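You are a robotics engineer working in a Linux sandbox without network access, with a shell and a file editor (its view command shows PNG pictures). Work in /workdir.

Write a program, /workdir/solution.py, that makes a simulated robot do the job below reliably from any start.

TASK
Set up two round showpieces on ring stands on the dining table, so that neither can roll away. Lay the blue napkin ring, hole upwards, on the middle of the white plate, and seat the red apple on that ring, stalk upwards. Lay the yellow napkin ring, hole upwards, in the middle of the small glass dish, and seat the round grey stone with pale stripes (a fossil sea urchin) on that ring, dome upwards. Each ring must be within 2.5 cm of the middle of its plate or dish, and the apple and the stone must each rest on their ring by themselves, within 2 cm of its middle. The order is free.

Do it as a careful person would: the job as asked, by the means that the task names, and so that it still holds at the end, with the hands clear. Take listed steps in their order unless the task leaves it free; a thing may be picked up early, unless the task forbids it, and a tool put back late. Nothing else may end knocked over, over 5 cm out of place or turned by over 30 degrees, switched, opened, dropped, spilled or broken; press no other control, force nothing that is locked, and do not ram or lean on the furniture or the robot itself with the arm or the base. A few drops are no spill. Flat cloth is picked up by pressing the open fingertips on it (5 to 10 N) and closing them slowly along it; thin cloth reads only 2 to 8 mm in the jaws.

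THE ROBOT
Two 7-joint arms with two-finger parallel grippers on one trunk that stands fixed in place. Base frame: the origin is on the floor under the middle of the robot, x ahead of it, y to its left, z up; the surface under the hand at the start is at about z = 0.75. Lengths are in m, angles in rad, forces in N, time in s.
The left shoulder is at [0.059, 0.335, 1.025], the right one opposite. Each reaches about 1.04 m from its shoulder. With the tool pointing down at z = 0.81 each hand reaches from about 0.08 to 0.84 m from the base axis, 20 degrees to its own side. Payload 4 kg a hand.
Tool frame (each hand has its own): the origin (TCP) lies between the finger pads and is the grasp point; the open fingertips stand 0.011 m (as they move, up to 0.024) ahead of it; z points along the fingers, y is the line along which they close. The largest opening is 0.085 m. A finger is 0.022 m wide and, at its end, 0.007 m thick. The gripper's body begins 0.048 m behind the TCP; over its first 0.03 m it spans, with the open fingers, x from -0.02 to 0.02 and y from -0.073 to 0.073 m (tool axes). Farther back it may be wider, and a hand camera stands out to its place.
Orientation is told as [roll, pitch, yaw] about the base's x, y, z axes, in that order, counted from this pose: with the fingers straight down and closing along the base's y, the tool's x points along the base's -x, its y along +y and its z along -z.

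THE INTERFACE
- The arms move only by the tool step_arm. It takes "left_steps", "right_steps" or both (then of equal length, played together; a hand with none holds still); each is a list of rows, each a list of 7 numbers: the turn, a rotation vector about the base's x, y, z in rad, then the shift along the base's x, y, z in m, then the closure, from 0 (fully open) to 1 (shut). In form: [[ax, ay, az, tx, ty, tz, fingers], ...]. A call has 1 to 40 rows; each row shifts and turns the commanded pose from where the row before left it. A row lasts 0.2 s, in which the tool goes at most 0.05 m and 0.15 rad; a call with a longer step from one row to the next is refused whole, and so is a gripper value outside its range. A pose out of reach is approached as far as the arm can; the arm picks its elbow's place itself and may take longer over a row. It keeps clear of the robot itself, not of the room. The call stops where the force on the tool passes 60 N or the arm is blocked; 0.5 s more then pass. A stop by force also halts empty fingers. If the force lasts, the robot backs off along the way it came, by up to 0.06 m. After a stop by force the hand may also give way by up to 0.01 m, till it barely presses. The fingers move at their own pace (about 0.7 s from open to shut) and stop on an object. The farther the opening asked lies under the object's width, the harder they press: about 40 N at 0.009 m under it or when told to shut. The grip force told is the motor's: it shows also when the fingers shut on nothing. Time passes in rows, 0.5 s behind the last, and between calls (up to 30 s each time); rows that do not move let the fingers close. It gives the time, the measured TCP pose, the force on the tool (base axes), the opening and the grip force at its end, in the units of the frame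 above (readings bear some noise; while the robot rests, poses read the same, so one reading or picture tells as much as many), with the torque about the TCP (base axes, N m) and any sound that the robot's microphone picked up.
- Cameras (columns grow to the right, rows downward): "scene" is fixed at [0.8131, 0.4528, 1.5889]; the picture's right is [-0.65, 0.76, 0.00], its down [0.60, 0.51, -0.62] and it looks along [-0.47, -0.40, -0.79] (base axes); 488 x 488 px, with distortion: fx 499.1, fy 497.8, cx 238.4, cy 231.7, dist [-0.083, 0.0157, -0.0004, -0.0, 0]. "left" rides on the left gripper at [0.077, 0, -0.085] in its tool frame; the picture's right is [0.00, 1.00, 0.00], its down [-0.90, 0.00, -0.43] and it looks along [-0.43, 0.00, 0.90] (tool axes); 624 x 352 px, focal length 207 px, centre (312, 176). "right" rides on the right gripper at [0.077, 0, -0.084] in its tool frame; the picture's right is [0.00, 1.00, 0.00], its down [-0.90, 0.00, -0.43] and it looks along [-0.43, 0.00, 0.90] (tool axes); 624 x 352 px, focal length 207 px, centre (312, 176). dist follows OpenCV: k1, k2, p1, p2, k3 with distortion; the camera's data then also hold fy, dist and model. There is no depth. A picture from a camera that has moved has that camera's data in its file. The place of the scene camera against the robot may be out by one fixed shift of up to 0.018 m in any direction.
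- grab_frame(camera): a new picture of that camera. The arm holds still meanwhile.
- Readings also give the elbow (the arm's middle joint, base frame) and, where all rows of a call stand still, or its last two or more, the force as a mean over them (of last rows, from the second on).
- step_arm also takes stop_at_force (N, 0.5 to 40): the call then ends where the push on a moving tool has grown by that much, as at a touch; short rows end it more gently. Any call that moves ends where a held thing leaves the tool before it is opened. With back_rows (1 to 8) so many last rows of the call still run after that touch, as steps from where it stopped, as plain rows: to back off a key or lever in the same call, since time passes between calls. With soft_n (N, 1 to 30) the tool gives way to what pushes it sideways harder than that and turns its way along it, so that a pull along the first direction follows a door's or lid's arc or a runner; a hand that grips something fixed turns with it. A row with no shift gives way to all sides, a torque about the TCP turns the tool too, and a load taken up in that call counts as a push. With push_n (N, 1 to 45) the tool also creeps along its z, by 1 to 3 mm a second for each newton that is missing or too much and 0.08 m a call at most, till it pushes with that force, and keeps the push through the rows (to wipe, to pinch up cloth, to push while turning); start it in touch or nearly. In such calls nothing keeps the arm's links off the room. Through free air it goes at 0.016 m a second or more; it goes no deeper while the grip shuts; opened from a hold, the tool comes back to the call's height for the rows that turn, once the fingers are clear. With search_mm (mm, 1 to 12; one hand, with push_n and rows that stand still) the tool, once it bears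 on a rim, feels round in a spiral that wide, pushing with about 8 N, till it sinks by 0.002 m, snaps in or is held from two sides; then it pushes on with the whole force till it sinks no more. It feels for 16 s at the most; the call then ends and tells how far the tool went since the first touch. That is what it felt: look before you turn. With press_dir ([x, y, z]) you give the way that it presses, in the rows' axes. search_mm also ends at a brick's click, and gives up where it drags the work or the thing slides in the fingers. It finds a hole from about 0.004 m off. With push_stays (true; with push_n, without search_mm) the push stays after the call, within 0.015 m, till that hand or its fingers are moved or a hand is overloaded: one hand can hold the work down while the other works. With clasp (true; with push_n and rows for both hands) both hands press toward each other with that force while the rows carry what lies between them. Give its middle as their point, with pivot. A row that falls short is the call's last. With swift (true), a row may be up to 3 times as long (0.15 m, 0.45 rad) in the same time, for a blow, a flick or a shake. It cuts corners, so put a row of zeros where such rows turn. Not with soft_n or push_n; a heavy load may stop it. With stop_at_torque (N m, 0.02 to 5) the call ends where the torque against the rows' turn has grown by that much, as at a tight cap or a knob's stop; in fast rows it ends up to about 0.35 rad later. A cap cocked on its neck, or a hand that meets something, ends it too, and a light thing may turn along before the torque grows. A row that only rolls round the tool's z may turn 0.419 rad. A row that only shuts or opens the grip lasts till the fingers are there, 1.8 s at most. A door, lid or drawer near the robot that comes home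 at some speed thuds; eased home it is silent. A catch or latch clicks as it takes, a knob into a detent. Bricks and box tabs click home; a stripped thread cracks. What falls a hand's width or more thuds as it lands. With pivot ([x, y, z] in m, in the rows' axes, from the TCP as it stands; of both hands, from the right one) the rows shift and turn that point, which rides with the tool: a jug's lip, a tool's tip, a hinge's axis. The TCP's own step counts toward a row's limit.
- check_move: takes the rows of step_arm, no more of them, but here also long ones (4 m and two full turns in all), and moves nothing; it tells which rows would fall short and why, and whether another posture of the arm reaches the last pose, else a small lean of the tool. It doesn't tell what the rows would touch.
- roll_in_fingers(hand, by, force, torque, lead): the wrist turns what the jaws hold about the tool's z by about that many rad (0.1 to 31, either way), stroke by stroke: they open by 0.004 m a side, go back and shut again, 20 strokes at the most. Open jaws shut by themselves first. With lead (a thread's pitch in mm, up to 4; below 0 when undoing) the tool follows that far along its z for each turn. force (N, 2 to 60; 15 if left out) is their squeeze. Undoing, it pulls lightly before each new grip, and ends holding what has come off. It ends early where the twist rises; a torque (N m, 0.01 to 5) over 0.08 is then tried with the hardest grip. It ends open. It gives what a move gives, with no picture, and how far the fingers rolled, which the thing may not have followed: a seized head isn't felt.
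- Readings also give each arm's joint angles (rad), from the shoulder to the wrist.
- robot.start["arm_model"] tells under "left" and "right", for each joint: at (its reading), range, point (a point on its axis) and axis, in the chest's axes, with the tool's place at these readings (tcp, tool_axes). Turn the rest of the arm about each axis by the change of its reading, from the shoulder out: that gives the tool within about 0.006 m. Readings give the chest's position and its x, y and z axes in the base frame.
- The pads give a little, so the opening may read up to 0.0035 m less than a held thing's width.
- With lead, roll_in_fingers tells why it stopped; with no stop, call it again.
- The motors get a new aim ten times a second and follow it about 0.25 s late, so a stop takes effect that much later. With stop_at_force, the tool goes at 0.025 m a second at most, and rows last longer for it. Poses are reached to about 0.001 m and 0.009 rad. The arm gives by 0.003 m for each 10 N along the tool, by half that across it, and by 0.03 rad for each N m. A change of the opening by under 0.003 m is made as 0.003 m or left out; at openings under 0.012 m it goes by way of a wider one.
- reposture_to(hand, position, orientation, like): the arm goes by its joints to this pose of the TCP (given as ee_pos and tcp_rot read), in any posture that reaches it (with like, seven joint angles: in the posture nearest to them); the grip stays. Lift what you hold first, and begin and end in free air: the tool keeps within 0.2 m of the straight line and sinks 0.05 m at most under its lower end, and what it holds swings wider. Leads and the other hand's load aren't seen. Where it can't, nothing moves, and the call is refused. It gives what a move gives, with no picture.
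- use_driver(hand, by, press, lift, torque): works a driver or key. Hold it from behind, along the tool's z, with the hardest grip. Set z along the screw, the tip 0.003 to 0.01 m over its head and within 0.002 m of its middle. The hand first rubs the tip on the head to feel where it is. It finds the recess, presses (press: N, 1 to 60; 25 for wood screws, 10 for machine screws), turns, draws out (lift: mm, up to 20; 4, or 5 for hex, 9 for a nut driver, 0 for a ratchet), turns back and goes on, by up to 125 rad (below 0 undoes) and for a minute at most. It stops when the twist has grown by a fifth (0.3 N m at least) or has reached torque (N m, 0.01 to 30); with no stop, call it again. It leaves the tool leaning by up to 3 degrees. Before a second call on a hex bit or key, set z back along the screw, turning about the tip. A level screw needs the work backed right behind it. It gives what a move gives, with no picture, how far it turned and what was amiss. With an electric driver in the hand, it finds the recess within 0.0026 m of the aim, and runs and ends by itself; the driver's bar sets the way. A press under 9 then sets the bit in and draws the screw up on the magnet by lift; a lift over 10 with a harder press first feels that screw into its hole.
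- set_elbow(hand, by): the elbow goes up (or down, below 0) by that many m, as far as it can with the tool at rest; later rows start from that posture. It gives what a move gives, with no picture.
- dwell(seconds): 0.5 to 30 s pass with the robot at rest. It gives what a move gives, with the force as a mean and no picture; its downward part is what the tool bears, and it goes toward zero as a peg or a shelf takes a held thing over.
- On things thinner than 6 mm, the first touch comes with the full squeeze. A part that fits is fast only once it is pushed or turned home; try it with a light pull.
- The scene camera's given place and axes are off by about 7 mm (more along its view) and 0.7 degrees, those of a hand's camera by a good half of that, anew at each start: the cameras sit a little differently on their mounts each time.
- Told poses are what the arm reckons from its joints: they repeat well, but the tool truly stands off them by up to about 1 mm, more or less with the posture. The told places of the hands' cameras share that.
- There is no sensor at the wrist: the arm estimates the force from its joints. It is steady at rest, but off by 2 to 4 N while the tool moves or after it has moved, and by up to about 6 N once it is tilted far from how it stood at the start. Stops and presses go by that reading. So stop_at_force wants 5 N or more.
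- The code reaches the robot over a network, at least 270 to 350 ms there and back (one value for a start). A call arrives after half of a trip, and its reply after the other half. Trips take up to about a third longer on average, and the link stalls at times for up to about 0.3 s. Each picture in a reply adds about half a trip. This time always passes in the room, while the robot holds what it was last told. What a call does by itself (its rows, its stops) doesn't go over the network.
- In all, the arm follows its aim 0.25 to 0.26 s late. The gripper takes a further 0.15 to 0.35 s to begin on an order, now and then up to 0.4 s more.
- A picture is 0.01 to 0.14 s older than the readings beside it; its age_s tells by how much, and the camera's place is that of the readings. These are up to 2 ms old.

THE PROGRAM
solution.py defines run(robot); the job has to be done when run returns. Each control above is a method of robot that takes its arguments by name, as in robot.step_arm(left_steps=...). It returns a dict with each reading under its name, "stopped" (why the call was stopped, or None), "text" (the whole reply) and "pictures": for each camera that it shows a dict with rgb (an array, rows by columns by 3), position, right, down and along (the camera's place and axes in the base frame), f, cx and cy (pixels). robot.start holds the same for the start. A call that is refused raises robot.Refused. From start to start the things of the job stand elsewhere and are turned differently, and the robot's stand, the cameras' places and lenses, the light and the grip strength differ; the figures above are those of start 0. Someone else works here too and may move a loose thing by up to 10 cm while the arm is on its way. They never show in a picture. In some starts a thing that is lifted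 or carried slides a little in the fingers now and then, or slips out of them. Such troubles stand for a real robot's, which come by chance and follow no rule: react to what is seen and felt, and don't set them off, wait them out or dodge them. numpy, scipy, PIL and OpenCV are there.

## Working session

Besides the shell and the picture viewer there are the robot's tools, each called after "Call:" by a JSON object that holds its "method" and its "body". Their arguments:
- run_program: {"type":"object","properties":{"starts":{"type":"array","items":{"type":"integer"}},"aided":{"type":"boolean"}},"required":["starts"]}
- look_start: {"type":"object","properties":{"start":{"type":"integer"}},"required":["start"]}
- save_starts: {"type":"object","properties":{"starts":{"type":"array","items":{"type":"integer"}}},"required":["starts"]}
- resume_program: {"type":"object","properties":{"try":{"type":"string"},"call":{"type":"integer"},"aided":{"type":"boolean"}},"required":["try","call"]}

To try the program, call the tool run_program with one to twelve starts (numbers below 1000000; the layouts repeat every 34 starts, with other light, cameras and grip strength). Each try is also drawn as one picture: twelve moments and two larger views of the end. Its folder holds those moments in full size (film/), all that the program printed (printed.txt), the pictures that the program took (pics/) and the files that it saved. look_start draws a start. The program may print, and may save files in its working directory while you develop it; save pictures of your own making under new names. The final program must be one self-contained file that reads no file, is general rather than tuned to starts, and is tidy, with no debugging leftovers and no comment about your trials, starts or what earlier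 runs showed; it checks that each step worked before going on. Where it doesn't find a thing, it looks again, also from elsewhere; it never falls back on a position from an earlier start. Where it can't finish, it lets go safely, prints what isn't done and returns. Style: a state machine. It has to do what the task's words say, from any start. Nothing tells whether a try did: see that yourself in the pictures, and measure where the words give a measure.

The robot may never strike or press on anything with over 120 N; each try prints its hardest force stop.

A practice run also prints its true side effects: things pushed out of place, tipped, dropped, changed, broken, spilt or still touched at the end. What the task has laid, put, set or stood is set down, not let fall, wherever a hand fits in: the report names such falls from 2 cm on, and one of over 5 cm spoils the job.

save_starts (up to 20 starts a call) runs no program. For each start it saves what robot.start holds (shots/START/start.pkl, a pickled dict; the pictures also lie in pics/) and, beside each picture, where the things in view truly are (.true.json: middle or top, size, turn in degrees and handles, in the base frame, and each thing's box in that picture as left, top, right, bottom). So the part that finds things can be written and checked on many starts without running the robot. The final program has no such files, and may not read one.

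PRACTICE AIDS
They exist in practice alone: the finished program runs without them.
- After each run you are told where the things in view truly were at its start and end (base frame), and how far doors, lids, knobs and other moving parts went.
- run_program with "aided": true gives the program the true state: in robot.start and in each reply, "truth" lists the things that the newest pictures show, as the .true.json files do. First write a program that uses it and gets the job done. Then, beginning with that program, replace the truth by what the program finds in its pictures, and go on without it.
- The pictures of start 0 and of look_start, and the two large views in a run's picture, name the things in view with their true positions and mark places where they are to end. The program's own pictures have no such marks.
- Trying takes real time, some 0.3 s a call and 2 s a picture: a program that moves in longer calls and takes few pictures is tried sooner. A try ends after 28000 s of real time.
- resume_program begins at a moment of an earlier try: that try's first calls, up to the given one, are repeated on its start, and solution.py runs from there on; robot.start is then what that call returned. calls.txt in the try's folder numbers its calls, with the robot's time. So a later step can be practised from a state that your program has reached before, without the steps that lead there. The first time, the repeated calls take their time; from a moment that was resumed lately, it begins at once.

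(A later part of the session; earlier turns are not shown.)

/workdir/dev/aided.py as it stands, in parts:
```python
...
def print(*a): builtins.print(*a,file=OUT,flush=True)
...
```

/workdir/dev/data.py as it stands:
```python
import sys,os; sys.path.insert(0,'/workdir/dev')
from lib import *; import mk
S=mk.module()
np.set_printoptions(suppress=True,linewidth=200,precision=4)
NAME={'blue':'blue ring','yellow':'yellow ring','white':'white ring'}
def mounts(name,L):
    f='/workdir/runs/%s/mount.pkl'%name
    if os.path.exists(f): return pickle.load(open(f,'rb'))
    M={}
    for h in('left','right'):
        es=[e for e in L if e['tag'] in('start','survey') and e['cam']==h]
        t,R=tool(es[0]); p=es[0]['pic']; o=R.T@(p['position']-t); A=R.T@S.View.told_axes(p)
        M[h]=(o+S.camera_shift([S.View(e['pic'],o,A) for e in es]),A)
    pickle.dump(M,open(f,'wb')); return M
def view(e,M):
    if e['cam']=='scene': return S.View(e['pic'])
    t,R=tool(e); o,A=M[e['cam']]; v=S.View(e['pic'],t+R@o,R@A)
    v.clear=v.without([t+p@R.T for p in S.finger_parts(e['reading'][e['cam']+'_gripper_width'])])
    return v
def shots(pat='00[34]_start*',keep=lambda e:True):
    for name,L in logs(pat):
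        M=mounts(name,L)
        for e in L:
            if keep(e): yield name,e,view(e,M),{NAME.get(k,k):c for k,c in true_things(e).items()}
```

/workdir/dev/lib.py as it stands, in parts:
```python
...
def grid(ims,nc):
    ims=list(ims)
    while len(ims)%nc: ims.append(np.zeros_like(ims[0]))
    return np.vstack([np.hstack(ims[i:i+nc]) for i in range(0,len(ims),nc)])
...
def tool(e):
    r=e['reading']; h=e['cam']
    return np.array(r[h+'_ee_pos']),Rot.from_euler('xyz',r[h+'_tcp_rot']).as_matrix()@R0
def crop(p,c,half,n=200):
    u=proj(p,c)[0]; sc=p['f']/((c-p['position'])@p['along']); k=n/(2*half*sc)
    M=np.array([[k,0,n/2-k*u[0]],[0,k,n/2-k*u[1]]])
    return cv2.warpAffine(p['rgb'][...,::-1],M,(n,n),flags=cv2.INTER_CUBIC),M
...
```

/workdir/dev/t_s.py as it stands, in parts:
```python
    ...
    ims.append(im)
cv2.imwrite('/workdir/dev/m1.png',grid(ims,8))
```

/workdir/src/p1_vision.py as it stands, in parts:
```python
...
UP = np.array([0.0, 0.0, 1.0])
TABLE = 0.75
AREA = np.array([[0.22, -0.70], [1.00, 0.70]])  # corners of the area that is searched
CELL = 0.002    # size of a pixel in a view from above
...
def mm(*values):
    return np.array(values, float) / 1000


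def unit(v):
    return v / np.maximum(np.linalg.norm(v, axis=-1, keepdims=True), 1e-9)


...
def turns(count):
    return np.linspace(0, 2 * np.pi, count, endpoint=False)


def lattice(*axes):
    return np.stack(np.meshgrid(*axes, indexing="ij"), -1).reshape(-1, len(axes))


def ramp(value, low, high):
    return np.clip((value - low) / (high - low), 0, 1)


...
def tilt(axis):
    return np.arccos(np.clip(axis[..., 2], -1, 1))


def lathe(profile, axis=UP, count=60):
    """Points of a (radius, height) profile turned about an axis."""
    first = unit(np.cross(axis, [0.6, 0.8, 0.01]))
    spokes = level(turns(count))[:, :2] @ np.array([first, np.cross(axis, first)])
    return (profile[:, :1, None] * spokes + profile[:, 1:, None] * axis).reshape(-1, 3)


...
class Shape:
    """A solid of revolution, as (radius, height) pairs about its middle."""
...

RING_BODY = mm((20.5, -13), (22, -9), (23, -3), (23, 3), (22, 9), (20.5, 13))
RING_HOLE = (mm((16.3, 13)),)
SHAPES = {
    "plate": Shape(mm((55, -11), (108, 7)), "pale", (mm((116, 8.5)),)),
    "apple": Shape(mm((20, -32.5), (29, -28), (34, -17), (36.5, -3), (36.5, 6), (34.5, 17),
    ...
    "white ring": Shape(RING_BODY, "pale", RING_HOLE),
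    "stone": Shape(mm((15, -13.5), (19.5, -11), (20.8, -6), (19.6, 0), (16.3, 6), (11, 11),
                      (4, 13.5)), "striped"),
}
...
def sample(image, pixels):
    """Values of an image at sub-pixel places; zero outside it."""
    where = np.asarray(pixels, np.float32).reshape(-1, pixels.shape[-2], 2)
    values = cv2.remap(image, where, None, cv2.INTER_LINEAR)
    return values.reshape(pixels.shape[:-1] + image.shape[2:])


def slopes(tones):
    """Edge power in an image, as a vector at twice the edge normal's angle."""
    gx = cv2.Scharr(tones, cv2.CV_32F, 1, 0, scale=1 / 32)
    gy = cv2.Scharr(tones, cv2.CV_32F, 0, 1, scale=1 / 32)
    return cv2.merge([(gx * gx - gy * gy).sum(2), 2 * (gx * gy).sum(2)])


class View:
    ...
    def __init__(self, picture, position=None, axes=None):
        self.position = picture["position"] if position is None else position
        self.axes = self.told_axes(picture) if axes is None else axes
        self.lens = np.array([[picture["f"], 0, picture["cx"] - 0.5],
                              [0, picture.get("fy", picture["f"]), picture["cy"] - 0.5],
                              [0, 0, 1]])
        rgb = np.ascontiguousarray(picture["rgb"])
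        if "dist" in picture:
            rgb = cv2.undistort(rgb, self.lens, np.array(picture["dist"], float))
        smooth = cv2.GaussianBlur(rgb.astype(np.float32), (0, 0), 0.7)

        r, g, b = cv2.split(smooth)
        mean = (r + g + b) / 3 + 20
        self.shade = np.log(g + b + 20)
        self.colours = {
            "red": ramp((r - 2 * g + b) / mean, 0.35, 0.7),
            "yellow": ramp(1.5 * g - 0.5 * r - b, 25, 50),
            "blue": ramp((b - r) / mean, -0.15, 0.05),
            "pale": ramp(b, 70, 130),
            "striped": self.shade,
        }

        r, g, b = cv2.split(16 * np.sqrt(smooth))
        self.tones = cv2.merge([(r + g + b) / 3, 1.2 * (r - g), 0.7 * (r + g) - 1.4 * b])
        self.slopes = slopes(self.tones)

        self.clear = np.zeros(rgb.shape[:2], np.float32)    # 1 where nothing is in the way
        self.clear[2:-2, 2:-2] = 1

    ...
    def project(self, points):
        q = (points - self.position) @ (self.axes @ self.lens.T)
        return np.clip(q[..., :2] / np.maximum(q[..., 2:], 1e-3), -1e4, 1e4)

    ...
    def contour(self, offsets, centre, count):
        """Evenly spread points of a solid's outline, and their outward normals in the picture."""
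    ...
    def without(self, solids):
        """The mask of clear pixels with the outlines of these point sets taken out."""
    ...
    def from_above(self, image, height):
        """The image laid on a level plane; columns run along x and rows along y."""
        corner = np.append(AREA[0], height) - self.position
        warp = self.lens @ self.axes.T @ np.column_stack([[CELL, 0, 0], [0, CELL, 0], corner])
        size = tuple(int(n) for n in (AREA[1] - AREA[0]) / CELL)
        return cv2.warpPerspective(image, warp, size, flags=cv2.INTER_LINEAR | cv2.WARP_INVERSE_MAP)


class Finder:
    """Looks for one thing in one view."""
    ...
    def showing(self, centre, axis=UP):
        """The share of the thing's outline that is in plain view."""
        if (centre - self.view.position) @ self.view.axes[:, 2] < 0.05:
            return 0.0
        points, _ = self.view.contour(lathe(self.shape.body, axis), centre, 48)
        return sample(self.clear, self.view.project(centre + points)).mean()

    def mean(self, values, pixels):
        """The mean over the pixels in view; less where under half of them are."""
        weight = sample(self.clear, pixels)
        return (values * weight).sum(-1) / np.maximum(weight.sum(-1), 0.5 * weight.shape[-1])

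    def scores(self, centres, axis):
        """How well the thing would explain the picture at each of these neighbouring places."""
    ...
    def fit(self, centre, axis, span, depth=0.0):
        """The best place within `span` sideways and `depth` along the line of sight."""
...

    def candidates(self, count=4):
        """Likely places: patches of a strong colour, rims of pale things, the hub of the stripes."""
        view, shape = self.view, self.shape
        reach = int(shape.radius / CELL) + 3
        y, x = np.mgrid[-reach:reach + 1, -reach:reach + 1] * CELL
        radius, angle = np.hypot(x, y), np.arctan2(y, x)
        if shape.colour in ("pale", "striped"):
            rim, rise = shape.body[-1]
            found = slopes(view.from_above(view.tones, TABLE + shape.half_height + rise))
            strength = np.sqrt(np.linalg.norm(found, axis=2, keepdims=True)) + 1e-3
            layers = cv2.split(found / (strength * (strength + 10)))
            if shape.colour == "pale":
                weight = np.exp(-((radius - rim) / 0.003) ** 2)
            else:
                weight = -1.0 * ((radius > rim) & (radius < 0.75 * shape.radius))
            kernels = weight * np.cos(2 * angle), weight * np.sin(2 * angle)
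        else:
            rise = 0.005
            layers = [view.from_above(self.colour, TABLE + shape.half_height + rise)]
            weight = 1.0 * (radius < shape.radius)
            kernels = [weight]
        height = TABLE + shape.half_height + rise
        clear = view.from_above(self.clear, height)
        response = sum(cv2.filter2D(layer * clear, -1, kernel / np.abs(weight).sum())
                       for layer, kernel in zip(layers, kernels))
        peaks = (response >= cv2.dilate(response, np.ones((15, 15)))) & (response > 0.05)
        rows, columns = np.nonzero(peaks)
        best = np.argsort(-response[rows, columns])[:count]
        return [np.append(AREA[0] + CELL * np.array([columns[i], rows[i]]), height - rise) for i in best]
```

```bash
cd /workdir; python3 - <<'EOF'
s=open('src/p1_vision.py').read()
i=s.index("    def candidates(")
s=s[:i]+'''    def candidates(self):
        """Likely places: rims of pale things, the hub of the stripes, patches of a strong colour."""
        view, shape = self.view, self.shape
        rim, rise = shape.body[-1] if shape.colour in ("pale", "striped") else (shape.radius, 0.005)
        height = TABLE + shape.half_height + rise
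        clear = view.from_above(self.clear, height)
        reach = int(shape.radius / CELL) + 8
        y, x = np.mgrid[-reach:reach + 1, -reach:reach + 1] * CELL
        radius, angle = np.hypot(x, y), np.arctan2(y, x)

        def match(layer, weight, wave=1):
            return cv2.filter2D(layer * clear, -1, weight * wave / weight.sum())

        if shape.colour == "pale":
            found = slopes(view.from_above(view.tones, height))
            strength = np.sqrt(np.linalg.norm(found, axis=2, keepdims=True)) + 1e-3
            straight, slanted = cv2.split(found / (strength * (strength + 10)))
            band = np.exp(-((radius - rim) / 0.003) ** 2)
            response = match(straight, band, np.cos(2 * angle)) + match(slanted, band, np.sin(2 * angle))
        elif shape.colour == "striped":
            lines = cv2.morphologyEx(view.from_above(view.shade, height), cv2.MORPH_TOPHAT, np.ones((4, 4)))
            lines, band = ramp(lines, 0.03, 0.2), (radius > rim) & (radius < 0.75 * shape.radius)
            response = np.hypot(match(lines, band, np.cos(5 * angle)), match(lines, band, np.sin(5 * angle)))
        else:
            patch = view.from_above(self.colour, height)
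            response = match(patch, radius < rim) - match(patch, radius > rim + 0.005)
        peaks = (response >= cv2.dilate(response, np.ones((11, 11)))) & (response > 0.03)
        rows, columns = np.nonzero(peaks)
        best = np.argsort(-response[rows, columns])[:12 if shape.colour == "striped" else 5]
        return [np.append(AREA[0] + CELL * np.array([columns[i], rows[i]]), height - rise) for i in best]
'''
s=s.replace("np.ones((4, 4))","np.ones((5, 5))")
open('src/p1_vision.py','w').write(s)
EOF
cat > dev/t_a.py <<'EOF'
from data import *
ims=[]
def add(n,e,v,T):
    if 'apple' not in T: return
    c=T['apple']; F=S.Finder(v,'apple',v.clear)
    if F.showing(c)<0.3: return
    im,M=crop(e['pic'],c,0.05,170); t=[t for t in e['truth'] if t['name']=='apple'][0]
    cv2.putText(im,'%s %d'%(e['tag'][:14],t['tilt']),(2,12),0,0.4,(0,255,0),1); ims.append(im)
for a in shots('005*',lambda e:e['cam']=='left' and ('turn' in e['tag'])): add(*a)
for a in shots('004*',lambda e:e['cam']=='left' and e['tag'] in('apple near','apple over','apple after','survey')): add(*a)
cv2.imwrite('/workdir/dev/m1.png',grid(ims[:66],11))
EOF
cd dev; python3 t_a.py
```

```text
(no output)
```

View /workdir/dev/m1.png

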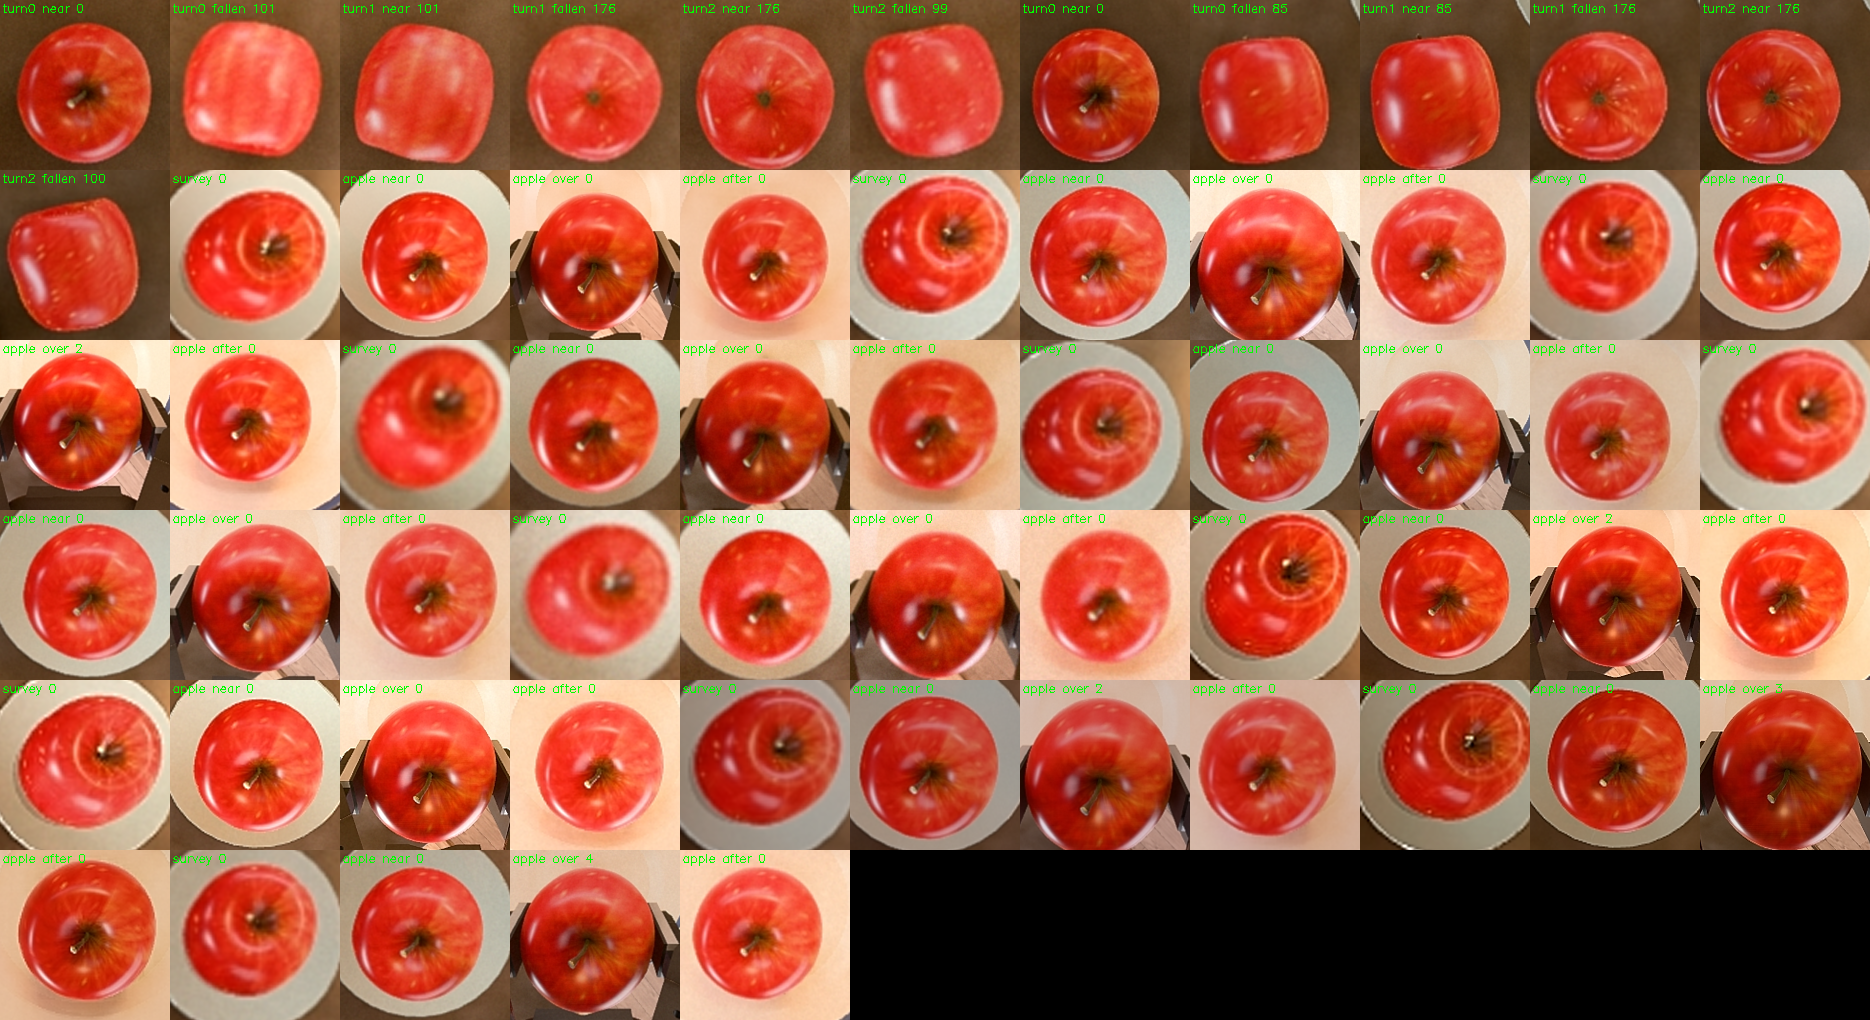

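```bash
cd /workdir; cat > dev/t_bias.py <<'EOF'
from data import *
import collections
res=collections.defaultdict(list)
for n,e,v,T in shots('00[34]_start*',lambda e:e['cam']!='scene' and e['tag'] not in('start','end','park')):
    w=e['tag'].split(); k=NAME.get(w[0],w[0]); stage=w[-1]
    todo=[(k,stage)] if len(w)>1 else [(k,'survey') for k in T]
    if stage in('short','after'): todo.append(({'blue ring':'plate','apple':'blue ring','yellow ring':'dish','stone':'yellow ring'}[k],'dest '+stage))
    for kk,st in todo:
        if kk not in T or st.startswith('lost') or (st=='dest after' and 'ring' in kk): continue
        c=T[kk]; clear=v.without([T[k]+S.lathe(S.SHAPES[k].body)]) if st=='dest short' else v.clear
        F=S.Finder(v,kk,clear); sh=F.showing(c)
        if st=='survey' and sh<0.7: continue
        s=F.fit(c+np.random.uniform(-.003,.003,3),S.UP,0.008,0.015); d=s.centre-c; ray=S.unit(c-v.position); dep=d@ray
        lat=d-ray*d[2]/ray[2] if st in('survey','hover','near','at','after') or 'dest' in st else d
        R=tool(e)[1]; res[kk,st].append([lat@S.unit(R[:,0]*[1,1,0]),lat@R[:,1],dep,s.score/1000,sh/1000,s.distance/1000])
for k,a in sorted(res.items()):
    a=np.array(a)*1000; print('%-26s'%(' '.join(k)),'%3d'%len(a),'mean',a[:,:3].mean(0).round(1),'sd',a[:,:3].std(0).round(1),'score min %.2f med %.2f show %.2f dist %.2f'%(a[:,3].min(),np.median(a[:,3]),a[:,4].min(),a[:,5].mean()))
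EOF
cat > dev/t_a2.py <<'EOF'
from data import *
def add(n,e,v,T):
    if 'apple' not in T: return
    c=T['apple']; F=S.Finder(v,'apple',v.clear)
    if F.showing(c)<0.3: return
    t=[t for t in e['truth'] if t['name']=='apple'][0]
    red=np.log(cv2.GaussianBlur(e['pic']['rgb'][...,0].astype(np.float32),(0,0),0.7)+10)
    back=S.unit(v.position-c); tl,az=S.lattice(np.radians(np.arange(0,50,3)),S.turns(48)).T
    axes=S.lathe(np.c_[np.sin(np.radians(np.arange(0,45,3))),np.cos(np.radians(np.arange(0,45,3)))],back,48)
    pr=S.mm((1.5,0),(3,0),(5,0),(7,0),(10,0),(13,0),(16,0))
    vals=S.sample(red,v.project(c+0.022*axes[:,None]+S.lathe(pr,back,16))).reshape(len(axes),len(pr),-1)
    m=vals.mean(2); dip=np.percentile(vals[:,5],25,axis=-1)-m[:,:2].mean(1); i=np.argmax(dip)
    return '%s %s tilt %d est %.0f dip %.2f'%(n,e['tag'],t['tilt'],np.degrees(S.tilt(axes[i])),dip[i]),(m[i,-1]-m[i,:-1]).round(2)
for a in shots('005*',lambda e:e['cam']=='left' and ('turn' in e['tag'])): print(add(*a))
import collections; G=collections.defaultdict(list)
for a in shots('00[34]*',lambda e:e['cam']=='left' and e['tag'] in('apple hover','apple near','apple over','apple after','survey')):
    r=add(*a)
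    if r: w=r[0].split(); G[a[1]['tag']].append([float(w[-3]),float(w[-1]),*r[1]])
for k,g in G.items(): print(k,'min',np.min(g,0).round(2),'max',np.max(g,0).round(2))
EOF
cd dev; python3 t_bias.py; python3 t_a2.py
```

```text
apple after                 14 mean [0.4 0.2 1.9] sd [0.5 0.9 2.6] score min 0.75 med 0.81 show 1.00 dist 0.19
apple at                    14 mean [ 1.   0.2 -0.6] sd [0.4 0.6 1.2] score min 0.79 med 0.83 show 0.81 dist 0.12
apple hover                 14 mean [ 0.7 -0.1  1.5] sd [0.8 1.  3.1] score min 0.81 med 0.87 show 1.00 dist 0.22
apple lifted                14 mean [ 0.8  0.1 -0.3] sd [0.6 0.7 1.2] score min 0.78 med 0.80 show 0.61 dist 0.12
apple low                   14 mean [-0.7 -0.5  1.3] sd [0.7 0.8 1.4] score min 0.73 med 0.75 show 0.52 dist 0.12
apple near                  14 mean [ 1.   0.1 -0.3] sd [0.7 0.8 2.6] score min 0.82 med 0.85 show 1.00 dist 0.17
apple over                  14 mean [0.  0.1 1.2] sd [0.8 0.8 1.4] score min 0.74 med 0.76 show 0.55 dist 0.12
apple short                 14 mean [-0.1 -0.1  1.2] sd [0.9 0.6 1.6] score min 0.74 med 0.76 show 0.56 dist 0.12
apple survey                25 mean [ 0.6 -0.3 -7.3] sd [1.8 2.6 4. ] score min 0.81 med 0.87 show 0.82 dist 0.42
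apple touch                 14 mean [-0.7  0.2  2.3] sd [1.  0.7 1.6] score min 0.74 med 0.76 show 0.51 dist 0.12
blue ring after             14 mean [-0.3 -0.3  2.6] sd [0.5 0.8 2.6] score min 0.75 med 0.85 show 1.00 dist 0.23
blue ring at                14 mean [ 0.2 -0.1 -3.4] sd [0.4 0.4 0.8] score min 0.84 med 0.86 show 1.00 dist 0.12
blue ring dest short        14 mean [-0.5 -0.7  2.1] sd [0.9 0.7 3.1] score min 0.80 med 0.84 show 0.67 dist 0.22
blue ring hover             16 mean [-0.3 -0.5 -6.4] sd [0.6 0.9 1.2] score min 0.85 med 0.87 show 1.00 dist 0.24
blue ring lifted            14 mean [ 1.5  0.1 -3.9] sd [0.5 0.4 0.7] score min 0.80 med 0.83 show 0.65 dist 0.12
blue ring low               14 mean [ 0.9 -0.4 -1.2] sd [0.4 0.7 0.8] score min 0.70 med 0.79 show 0.63 dist 0.13
blue ring near              16 mean [ 0.  -0.5 -5.2] sd [0.6 1.1 0.9] score min 0.85 med 0.87 show 0.79 dist 0.18
blue ring over              14 mean [ 0.8 -0.3 -1.1] sd [0.7 0.7 0.8] score min 0.62 med 0.78 show 0.63 dist 0.13
blue ring short             14 mean [ 1.2  0.  -2.4] sd [0.4 0.6 1.5] score min 0.67 med 0.72 show 0.63 dist 0.13
blue ring survey            16 mean [-0.8 -1.3 -6.3] sd [1.5 1.9 7.9] score min 0.76 med 0.87 show 0.77 dist 0.40
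blue ring touch             14 mean [-0.6 -0.2  1.3] sd [0.7 0.4 1.1] score min 0.73 med 0.82 show 0.64 dist 0.13
dish dest after             14 mean [-0.1 -0.3 -0. ] sd [0.9 0.6 1.2] score min 0.81 med 0.88 show 0.90 dist 0.23
dish dest short             14 mean [ 0.  -0.4  0.3] sd [0.9 0.7 0.7] score min 0.84 med 0.86 show 0.75 dist 0.18
dish survey                 25 mean [-0.2 -0.4 -4.6] sd [1.8 2.7 2.6] score min 0.61 med 0.79 show 1.00 dist 0.44
mug survey                  15 mean [ 1.4  1.3 -7.8] sd [1.1 1.4 2. ] score min 0.52 med 0.64 show 0.81 dist 0.34
plate dest after            14 mean [ -0.5   1.3 -14.8] sd [1.1 2.1 5.2] score min 0.54 med 0.60 show 0.85 dist 0.22
plate dest short            14 mean [ 0.2  1.4 -3.5] sd [1.2 2.8 4.9] score min 0.56 med 0.62 show 0.73 dist 0.18
plate survey                 4 mean [ -0.    0.1 -16.3] sd [3.3 4.4 8.2] score min 0.50 med 0.54 show 0.91 dist 0.45
stone after                 13 mean [ 0.1 -0.  -3.9] sd [0.6 0.8 7.4] score min 0.55 med 0.67 show 1.00 dist 0.20
stone at                    18 mean [-0.1 -0.3 -2.7] sd [0.5 0.5 1.1] score min 0.73 med 0.79 show 1.00 dist 0.13
stone hover                 19 mean [-0.3 -0.3 -7. ] sd [1.  0.8 2.7] score min 0.69 med 0.81 show 1.00 dist 0.24
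stone lifted                13 mean [ 1.  -0.2 -3.5] sd [0.6 0.6 1.3] score min 0.45 med 0.64 show 0.71 dist 0.12
stone low                   13 mean [ 0.2 -0.1 -0.5] sd [0.6 0.5 1.4] score min 0.42 med 0.59 show 0.70 dist 0.13
stone near                  19 mean [ 0.  -0.2 -4.8] sd [0.8 0.7 1.5] score min 0.73 med 0.81 show 1.00 dist 0.18
stone over                  13 mean [-0.2 -0.2  0.5] sd [0.7 0.7 1.5] score min 0.39 med 0.58 show 0.69 dist 0.13
stone short                 13 mean [ 0.2  0.2 -1.9] sd [0.8 0.4 1.2] score min 0.42 med 0.58 show 0.71 dist 0.12
stone survey                26 mean [ 0.7 -0.2  0.9] sd [1.7 2.6 5.4] score min 0.58 med 0.73 show 1.00 dist 0.44
stone touch                 13 mean [ 0.2 -0.2 -0.3] sd [0.6 0.5 1.4] score min 0.42 med 0.57 show 0.71 dist 0.13
white ring survey           14 mean [  0.7   0.2 -17.7] sd [1.  1.5 3.9] score min 0.70 med 0.81 show 0.71 dist 0.35
yellow ring after           14 mean [-0.8 -0.4 -4.8] sd [0.9 0.7 1.4] score min 0.57 med 0.83 show 1.00 dist 0.23
yellow ring at              16 mean [-0.2 -0.3 -3.1] sd [0.5 0.4 1.1] score min 0.84 med 0.88 show 1.00 dist 0.13
yellow ring dest short      13 mean [-0.2 -0.3 -6.5] sd [0.9 0.7 1.8] score min 0.62 med 0.80 show 0.69 dist 0.20
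yellow ring hover           16 mean [-0.5  0.  -8.7] sd [1.1 0.8 2.3] score min 0.74 med 0.89 show 1.00 dist 0.24
yellow ring lifted          15 mean [ 1.1 -0.1 -3.5] sd [0.7 0.5 1. ] score min 0.79 med 0.82 show 0.62 dist 0.13
yellow ring low             14 mean [ 1.2 -0.1 -2.6] sd [0.7 0.5 1.3] score min 0.74 med 0.82 show 0.63 dist 0.13
yellow ring near            16 mean [-0.3 -0.3 -5.4] sd [0.7 0.6 0.9] score min 0.82 med 0.89 show 1.00 dist 0.18
yellow ring over            14 mean [ 0.9  0.1 -2.6] sd [0.9 0.7 1.4] score min 0.68 med 0.80 show 0.62 dist 0.13
yellow ring short           14 mean [ 1.4 -0.1 -3.6] sd [0.6 0.6 0.8] score min 0.72 med 0.80 show 0.62 dist 0.13
yellow ring survey          15 mean [  0.1  -0.8 -15.2] sd [ 2.2  1.5 10.8] score min 0.67 med 0.87 show 0.83 dist 0.38
yellow ring touch           14 mean [ 0.7 -0.2 -2.3] sd [0.7 0.4 1.3] score min 0.79 med 0.84 show 0.61 dist 0.13
('005_start16 turn0 near tilt 0 est 5 dip 0.94', array([1.15, 0.88, 0.62, 0.41, 0.14, 0.05], dtype=float32))
('005_start16 turn0 fallen tilt 101 est 31 dip 0.01', array([ 0.01, -0.  , -0.01, -0.01, -0.01, -0.  ], dtype=float32))
('005_start16 turn1 near tilt 101 est 23 dip 0.01', array([ 0.02,  0.01,  0.01,  0.  ,  0.  , -0.  ], dtype=float32))
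('005_start16 turn1 fallen tilt 176 est 10 dip 0.43', array([0.55, 0.39, 0.2 , 0.1 , 0.04, 0.02], dtype=float32))
('005_start16 turn2 near tilt 176 est 10 dip 0.63', array([0.78, 0.57, 0.24, 0.1 , 0.04, 0.02], dtype=float32))
('005_start16 turn2 fallen tilt 99 est 39 dip 0.01', array([ 0.02,  0.01,  0.01,  0.  , -0.  , -0.  ], dtype=float32))
('005_start2 turn0 near tilt 0 est 5 dip 1.03', array([1.2 , 1.02, 0.67, 0.42, 0.14, 0.06], dtype=float32))
('005_start2 turn0 fallen tilt 85 est 28 dip 0.01', array([0.04, 0.04, 0.03, 0.03, 0.03, 0.01], dtype=float32))
('005_start2 turn1 near tilt 85 est 23 dip 0.01', array([0.06, 0.05, 0.03, 0.03, 0.03, 0.02], dtype=float32))
('005_start2 turn1 fallen tilt 176 est 6 dip 0.52', array([0.65, 0.48, 0.25, 0.15, 0.07, 0.03], dtype=float32))
('005_start2 turn2 near tilt 176 est 7 dip 0.66', array([0.81, 0.62, 0.29, 0.16, 0.08, 0.04], dtype=float32))
('005_start2 turn2 fallen tilt 100 est 38 dip 0.03', array([ 0.03,  0.03,  0.04,  0.02, -0.01, -0.02], dtype=float32))
survey min [1.   0.46 0.59 0.5  0.35 0.24 0.12 0.04] max [22.    0.85  1.04  0.83  0.54  0.39  0.23  0.09]
apple hover min [1.   0.63 0.79 0.66 0.49 0.29 0.09 0.02] max [9.   0.79 0.94 0.75 0.57 0.39 0.15 0.05]
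apple near min [3.   0.75 0.85 0.7  0.5  0.32 0.09 0.02] max [8.   0.91 1.12 0.89 0.6  0.38 0.14 0.05]
apple over min [3.   0.75 0.89 0.75 0.44 0.28 0.11 0.  ] max [13.    0.84  1.09  0.79  0.53  0.36  0.2   0.06]
apple after min [1.   0.68 0.75 0.71 0.48 0.29 0.09 0.02] max [11.    0.81  0.94  0.86  0.62  0.41  0.14  0.05]
```

```bash
cd /workdir; python3 - <<'EOF'
s=open('src/p1_vision.py').read()
s=s.replace("RING_BODY = mm((20.5, -13), (22, -9), (23, -3), (23, 3), (22, 9), (20.5, 13))","RING_BODY = mm((21.2, -13), (22.7, -9), (23.5, -3), (23.5, 3), (22.7, 9), (21.2, 13))")
s=s.replace("RING_HOLE = (mm((16.3, 13)),)","RING_HOLE = (mm((16.5, 13)),)")
s=s.replace('''"plate": Shape(mm((55, -11), (108, 7)), "pale", (mm((116, 8.5)),)),''','''"plate": Shape(mm((55, -11), (116, 9)), "pale", (mm((108, 8)),)),''')
s=s.replace('''mm((15, -13.5), (19.5, -11), (20.8, -6), (19.6, 0), (16.3, 6), (11, 11),
                      (4, 13.5))''','''mm((16, -13.5), (20, -11), (21.2, -6), (20.1, 0), (17, 6), (11.5, 11),
                      (4, 14))''')
s=s.replace('''def lathe(profile''','''def cone(axis, degrees, count):
    """Directions at these angles from an axis."""
    angles = np.radians(degrees)
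    return lathe(np.column_stack([np.sin(angles), np.cos(angles)]), axis, count)


def lathe(profile''')
s=s.replace('''    def candidates(self):''','''    def orient(self, seen):
        """The sighting with the axis that fits best; upright unless another is clearly better."""
        if self.name == "apple":
            stalk = self.stalk(seen.centre)
            if stalk is not None:
                return self.fit(seen.centre, UP if tilt(stalk) < 0.25 else stalk, 0.004, 0.008)
        upright = best = self.fit(seen.centre, UP, 0.006, 0.008)
        steps = np.linspace(-0.006, 0.006, 7)
        around = seen.centre + lattice(steps, steps, [0])
        axes = cone(UP, [25, 50, 70, 90], 16)
        for spread in (10, 5):
            axis = max(axes, key=lambda axis: self.scores(around, axis).max())
            best = max(best, self.fit(around.mean(0), axis, 0.006, 0.008), key=lambda s: s.score)
            around = best.centre + (around - around.mean(0)) / 2
            axes = cone(best.axis, [spread], 8)
        return best if best.score > upright.score + 0.03 and tilt(best.axis) > 0.25 else upright

    def stalk(self, centre):
        """The way an apple's stalk points, if its wide hollow or its small calyx faces the camera."""
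        facing = unit(self.view.position - centre)
        axes = cone(facing, np.arange(0, 45, 3), 48)
        discs = lathe(mm((2.5, 0), (7, 0), (15, 0)), facing, 16)
        light = sample(self.view.redness, self.view.project(centre + 0.022 * axes[:, None] + discs))
        core, hollow, skin = light.reshape(len(axes), 3, -1).transpose(1, 0, 2)
        dip = np.percentile(skin, 25, axis=1) - (core + hollow).mean(1) / 2
        best = np.argmax(dip)
        if dip[best] < 0.12:
            return None
        return axes[best] if skin[best].mean() - hollow[best].mean() > 0.21 else -axes[best]

    def candidates(self):''')
s=s.replace("        self.shade = np.log(g + b + 20)\n","        self.shade = np.log(g + b + 20)\n        self.redness = np.log(r + 10)\n")
open('src/p1_vision.py','w').write(s)
EOF
cat > dev/t_o.py <<'EOF'
from data import *
import collections,time
G=collections.defaultdict(list); ims=[]
def true_tilt(e,c): return [t['tilt'] for t in e['truth'] if 'centre' in t and np.linalg.norm(np.array(t['centre'])-c)<0.001][0]
t0=time.time();N=0
for n,e,v,T in shots('00[34]*',lambda e:e['cam']!='scene' and e['tag'].split()[-1] in('hover','near','at','short','over','after','lost2')):
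    w=e['tag'].split(); k=NAME.get(w[0],w[0])
    if k not in T: continue
    c=T[k]; F=S.Finder(v,k,v.clear); s=F.orient(F.fit(c,S.UP,0.006,0.01)); N+=1
    G[k,w[1]].append((np.degrees(S.tilt(s.axis)),np.degrees(S.tilt(F.stalk(s.centre))) if k=='apple' else 0,s.score))
print((time.time()-t0)/N)
for k,g in G.items(): print(k,np.max(g,0).round(1),np.min(g,0).round(2))
for pat,k in(('005*','apple'),('006*','stone'),('007_start16','yellow ring')):
  for n,e,v,T in shots(pat,lambda e:e['cam']=='left' and 'turn' in e['tag']):
    if k not in T: continue
    c=T[k]; F=S.Finder(v,k,v.clear); u=F.fit(c,S.UP,0.006,0.01); s=F.orient(u)
    print(n,e['tag'],true_tilt(e,c),'est %.0f'%np.degrees(S.tilt(s.axis)),s.axis.round(2),((s.centre-c)*1000).round(1),'%.2f %.2f'%(u.score,s.score))
    if true_tilt(e,c)>10:
        im,M=crop(e['pic'],c,0.055,200); p,_=v.contour(S.lathe(F.shape.body,s.axis),s.centre,50)
        for u in v.project(np.vstack([p,0.045*s.axis])+s.centre): cv2.circle(im,tuple(np.int32(np.round(M@[*u,1]))),1,(0,255,0),-1)
        ims.append(im)
cv2.imwrite('/workdir/dev/m1.png',grid(ims,7))
EOF
cd dev; python3 t_bias.py | grep -E "plate|near|over"; python3 t_o.py
```

```text
apple hover                 14 mean [ 0.7 -0.1  1.2] sd [0.7 0.8 2.7] score min 0.81 med 0.87 show 1.00 dist 0.22
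apple near                  14 mean [1.  0.1 0.1] sd [0.6 0.8 2.8] score min 0.82 med 0.85 show 1.00 dist 0.17
apple over                  14 mean [0.1 0.3 1.3] sd [0.9 0.5 1.2] score min 0.74 med 0.76 show 0.55 dist 0.12
blue ring hover             16 mean [-0.3 -0.4 -1.7] sd [0.6 0.8 1.1] score min 0.85 med 0.88 show 1.00 dist 0.24
blue ring near              16 mean [-0.  -0.4 -1.4] sd [0.5 1.1 0.9] score min 0.85 med 0.87 show 0.79 dist 0.18
blue ring over              14 mean [-0.1 -0.5  1.5] sd [0.6 0.6 0.7] score min 0.61 med 0.76 show 0.61 dist 0.13
plate dest after            14 mean [ 0.2 -0.1 -0.1] sd [1.  0.9 2.1] score min 0.59 med 0.76 show 0.87 dist 0.24
plate dest short            14 mean [0.1 1.8 2.9] sd [1.  2.9 4.6] score min 0.56 med 0.64 show 0.69 dist 0.19
plate survey                 4 mean [-0.2 -1.9 -1.2] sd [2.1 0.9 0.6] score min 0.62 med 0.78 show 0.87 dist 0.47
stone hover                 19 mean [-0.3 -0.4 -3.1] sd [1.1 0.8 2.2] score min 0.69 med 0.81 show 1.00 dist 0.24
stone near                  19 mean [ 0.1 -0.2 -1.2] sd [0.8 0.6 1.9] score min 0.73 med 0.80 show 1.00 dist 0.18
stone over                  13 mean [-1.  -0.2  2.8] sd [0.4 0.7 1.3] score min 0.40 med 0.58 show 0.69 dist 0.13
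yellow ring hover           16 mean [-0.5 -0.1 -3.5] sd [1.1 0.8 2. ] score min 0.74 med 0.89 show 1.00 dist 0.24
yellow ring near            16 mean [-0.4 -0.3 -1.9] sd [0.7 0.7 1. ] score min 0.83 med 0.89 show 1.00 dist 0.18
yellow ring over            14 mean [ 0.1  0.1 -0.7] sd [0.8 0.6 1.3] score min 0.68 med 0.79 show 0.60 dist 0.13
0.07459914160298776
('blue ring', 'hover') [0.  0.  0.9] [0.   0.   0.85]
('blue ring', 'near') [0.  0.  0.9] [0.   0.   0.85]
('blue ring', 'at') [0.  0.  0.9] [0.   0.   0.85]
('blue ring', 'short') [0.  0.  0.8] [0.   0.   0.67]
('blue ring', 'over') [0.  0.  0.8] [0.   0.   0.61]
('blue ring', 'after') [0.  0.  0.9] [0.   0.   0.75]
('apple', 'hover') [0.  8.7 0.9] [0.   1.14 0.81]
('apple', 'near') [0.  7.1 0.9] [0.   0.8  0.82]
('apple', 'at') [0.  6.1 0.9] [0.  0.5 0.8]
('apple', 'short') [0.  8.3 0.8] [0.   1.35 0.75]
('apple', 'over') [0.  7.6 0.8] [0.   2.08 0.74]
('apple', 'after') [0.  4.8 0.8] [0.   0.95 0.75]
('yellow ring', 'hover') [0.  0.  0.9] [0.   0.   0.74]
('yellow ring', 'near') [0.  0.  0.9] [0.   0.   0.83]
('yellow ring', 'at') [0.  0.  0.9] [0.   0.   0.85]
('yellow ring', 'short') [0.  0.  0.8] [0.   0.   0.71]
('yellow ring', 'over') [0.  0.  0.8] [0.   0.   0.68]
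('yellow ring', 'after') [0.  0.  0.9] [0.   0.   0.57]
('stone', 'hover') [0.  0.  0.8] [0.   0.   0.69]
('stone', 'near') [0.  0.  0.8] [0.   0.   0.73]
('stone', 'at') [0.  0.  0.8] [0.   0.   0.73]
('stone', 'short') [0.  0.  0.7] [0.   0.   0.42]
('stone', 'over') [0.  0.  0.7] [0.  0.  0.4]
('stone', 'after') [0.  0.  0.7] [0.   0.   0.56]
('yellow ring', 'lost2') [0.  0.  0.9] [0.   0.   0.84]
('stone', 'lost2') [0.  0.  0.8] [0.   0.   0.79]
005_start16 turn0 near 0 est 0 [0. 0. 1.] [0.4 0.3 4.9] 0.82 0.82
005_start16 turn0 fallen 101 est 83 [-0.92  0.36  0.12] [-3.5 -2.7 19.1] 0.77 0.82
005_start16 turn1 near 101 est 80 [-0.95  0.27  0.18] [-0.4  0.1 10. ] 0.67 0.78
005_start16 turn1 fallen 176 est 176 [ 0.07  0.03 -1.  ] [-0.   0.7 16.9] 0.83 0.83
005_start16 turn2 near 176 est 177 [ 0.06 -0.01 -1.  ] [-0.1  0.4 10.7] 0.82 0.82
005_start16 turn2 fallen 99 est 97 [-0.99 -0.02 -0.12] [ 0.9 -1.  16.4] 0.77 0.83
005_start2 turn0 near 0 est 0 [0. 0. 1.] [ 0.8 -0.5  4.9] 0.84 0.84
005_start2 turn0 fallen 85 est 90 [ 1.   -0.03 -0.  ] [-3.  -0.1 14.2] 0.83 0.86
005_start2 turn1 near 85 est 90 [-1.    0.08 -0.  ] [-2.4 -0.1 11. ] 0.79 0.85
005_start2 turn1 fallen 176 est 178 [ 0.   -0.04 -1.  ] [-0.5  0.5 17.2] 0.87 0.87
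005_start2 turn2 near 176 est 179 [ 0.01 -0.01 -1.  ] [ 0.5  0.7 13.2] 0.85 0.85
005_start2 turn2 fallen 100 est 97 [-0.99 -0.02 -0.12] [ 1.5 -1.4 16.4] 0.81 0.86
006_start16 turn0 near 0 est 0 [0. 0. 1.] [-0.1  0.5  2.5] 0.83 0.83
006_start16 turn0 fallen 0 est 0 [0. 0. 1.] [0.9 0.3 7.4] 0.80 0.80
006_start16 turn1 near 0 est 0 [0. 0. 1.] [-0.2  0.6  2.5] 0.81 0.81
006_start16 turn1 fallen 0 est 0 [0. 0. 1.] [1.  1.  6.1] 0.81 0.81
006_start16 turn2 near 0 est 0 [0. 0. 1.] [-0.2  0.3  2.5] 0.82 0.82
006_start16 turn2 fallen 0 est 0 [0. 0. 1.] [1.1 0.5 7.3] 0.77 0.77
006_start2 turn0 near 0 est 0 [0. 0. 1.] [-0.3  0.5  2.7] 0.85 0.85
006_start2 turn0 fallen 0 est 0 [0. 0. 1.] [-0.1  0.2  1.2] 0.86 0.86
006_start2 turn1 near 0 est 0 [0. 0. 1.] [-0.6 -0.3  1.2] 0.85 0.85
006_start2 turn1 fallen 0 est 0 [0. 0. 1.] [-0.4  0.4  5. ] 0.85 0.85
006_start2 turn2 near 0 est 0 [0. 0. 1.] [-0.2  0.2  2.5] 0.85 0.85
006_start2 turn2 fallen 0 est 0 [0. 0. 1.] [ 0.2 -0.5  3.7] 0.84 0.84
007_start16 turn0 near 0 est 0 [0. 0. 1.] [-0.1  0.5  2.2] 0.86 0.86
007_start16 turn0 fallen 0 est 0 [0. 0. 1.] [0.2 0.6 6.2] 0.85 0.85
007_start16 turn1 near 0 est 0 [0. 0. 1.] [-0.4  0.2  5. ] 0.79 0.79
007_start16 turn1 fallen 90 est 90 [ 0.97 -0.25  0.  ] [ 0.3  1.5 11.7] 0.36 0.63
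007_start16 turn2 near 90 est 90 [ 0.97 -0.25  0.  ] [-0.   0.8  6.5] 0.32 0.60
007_start16 turn2 fallen 180 est 0 [0. 0. 1.] [0.1 0.8 6.2] 0.80 0.80
```

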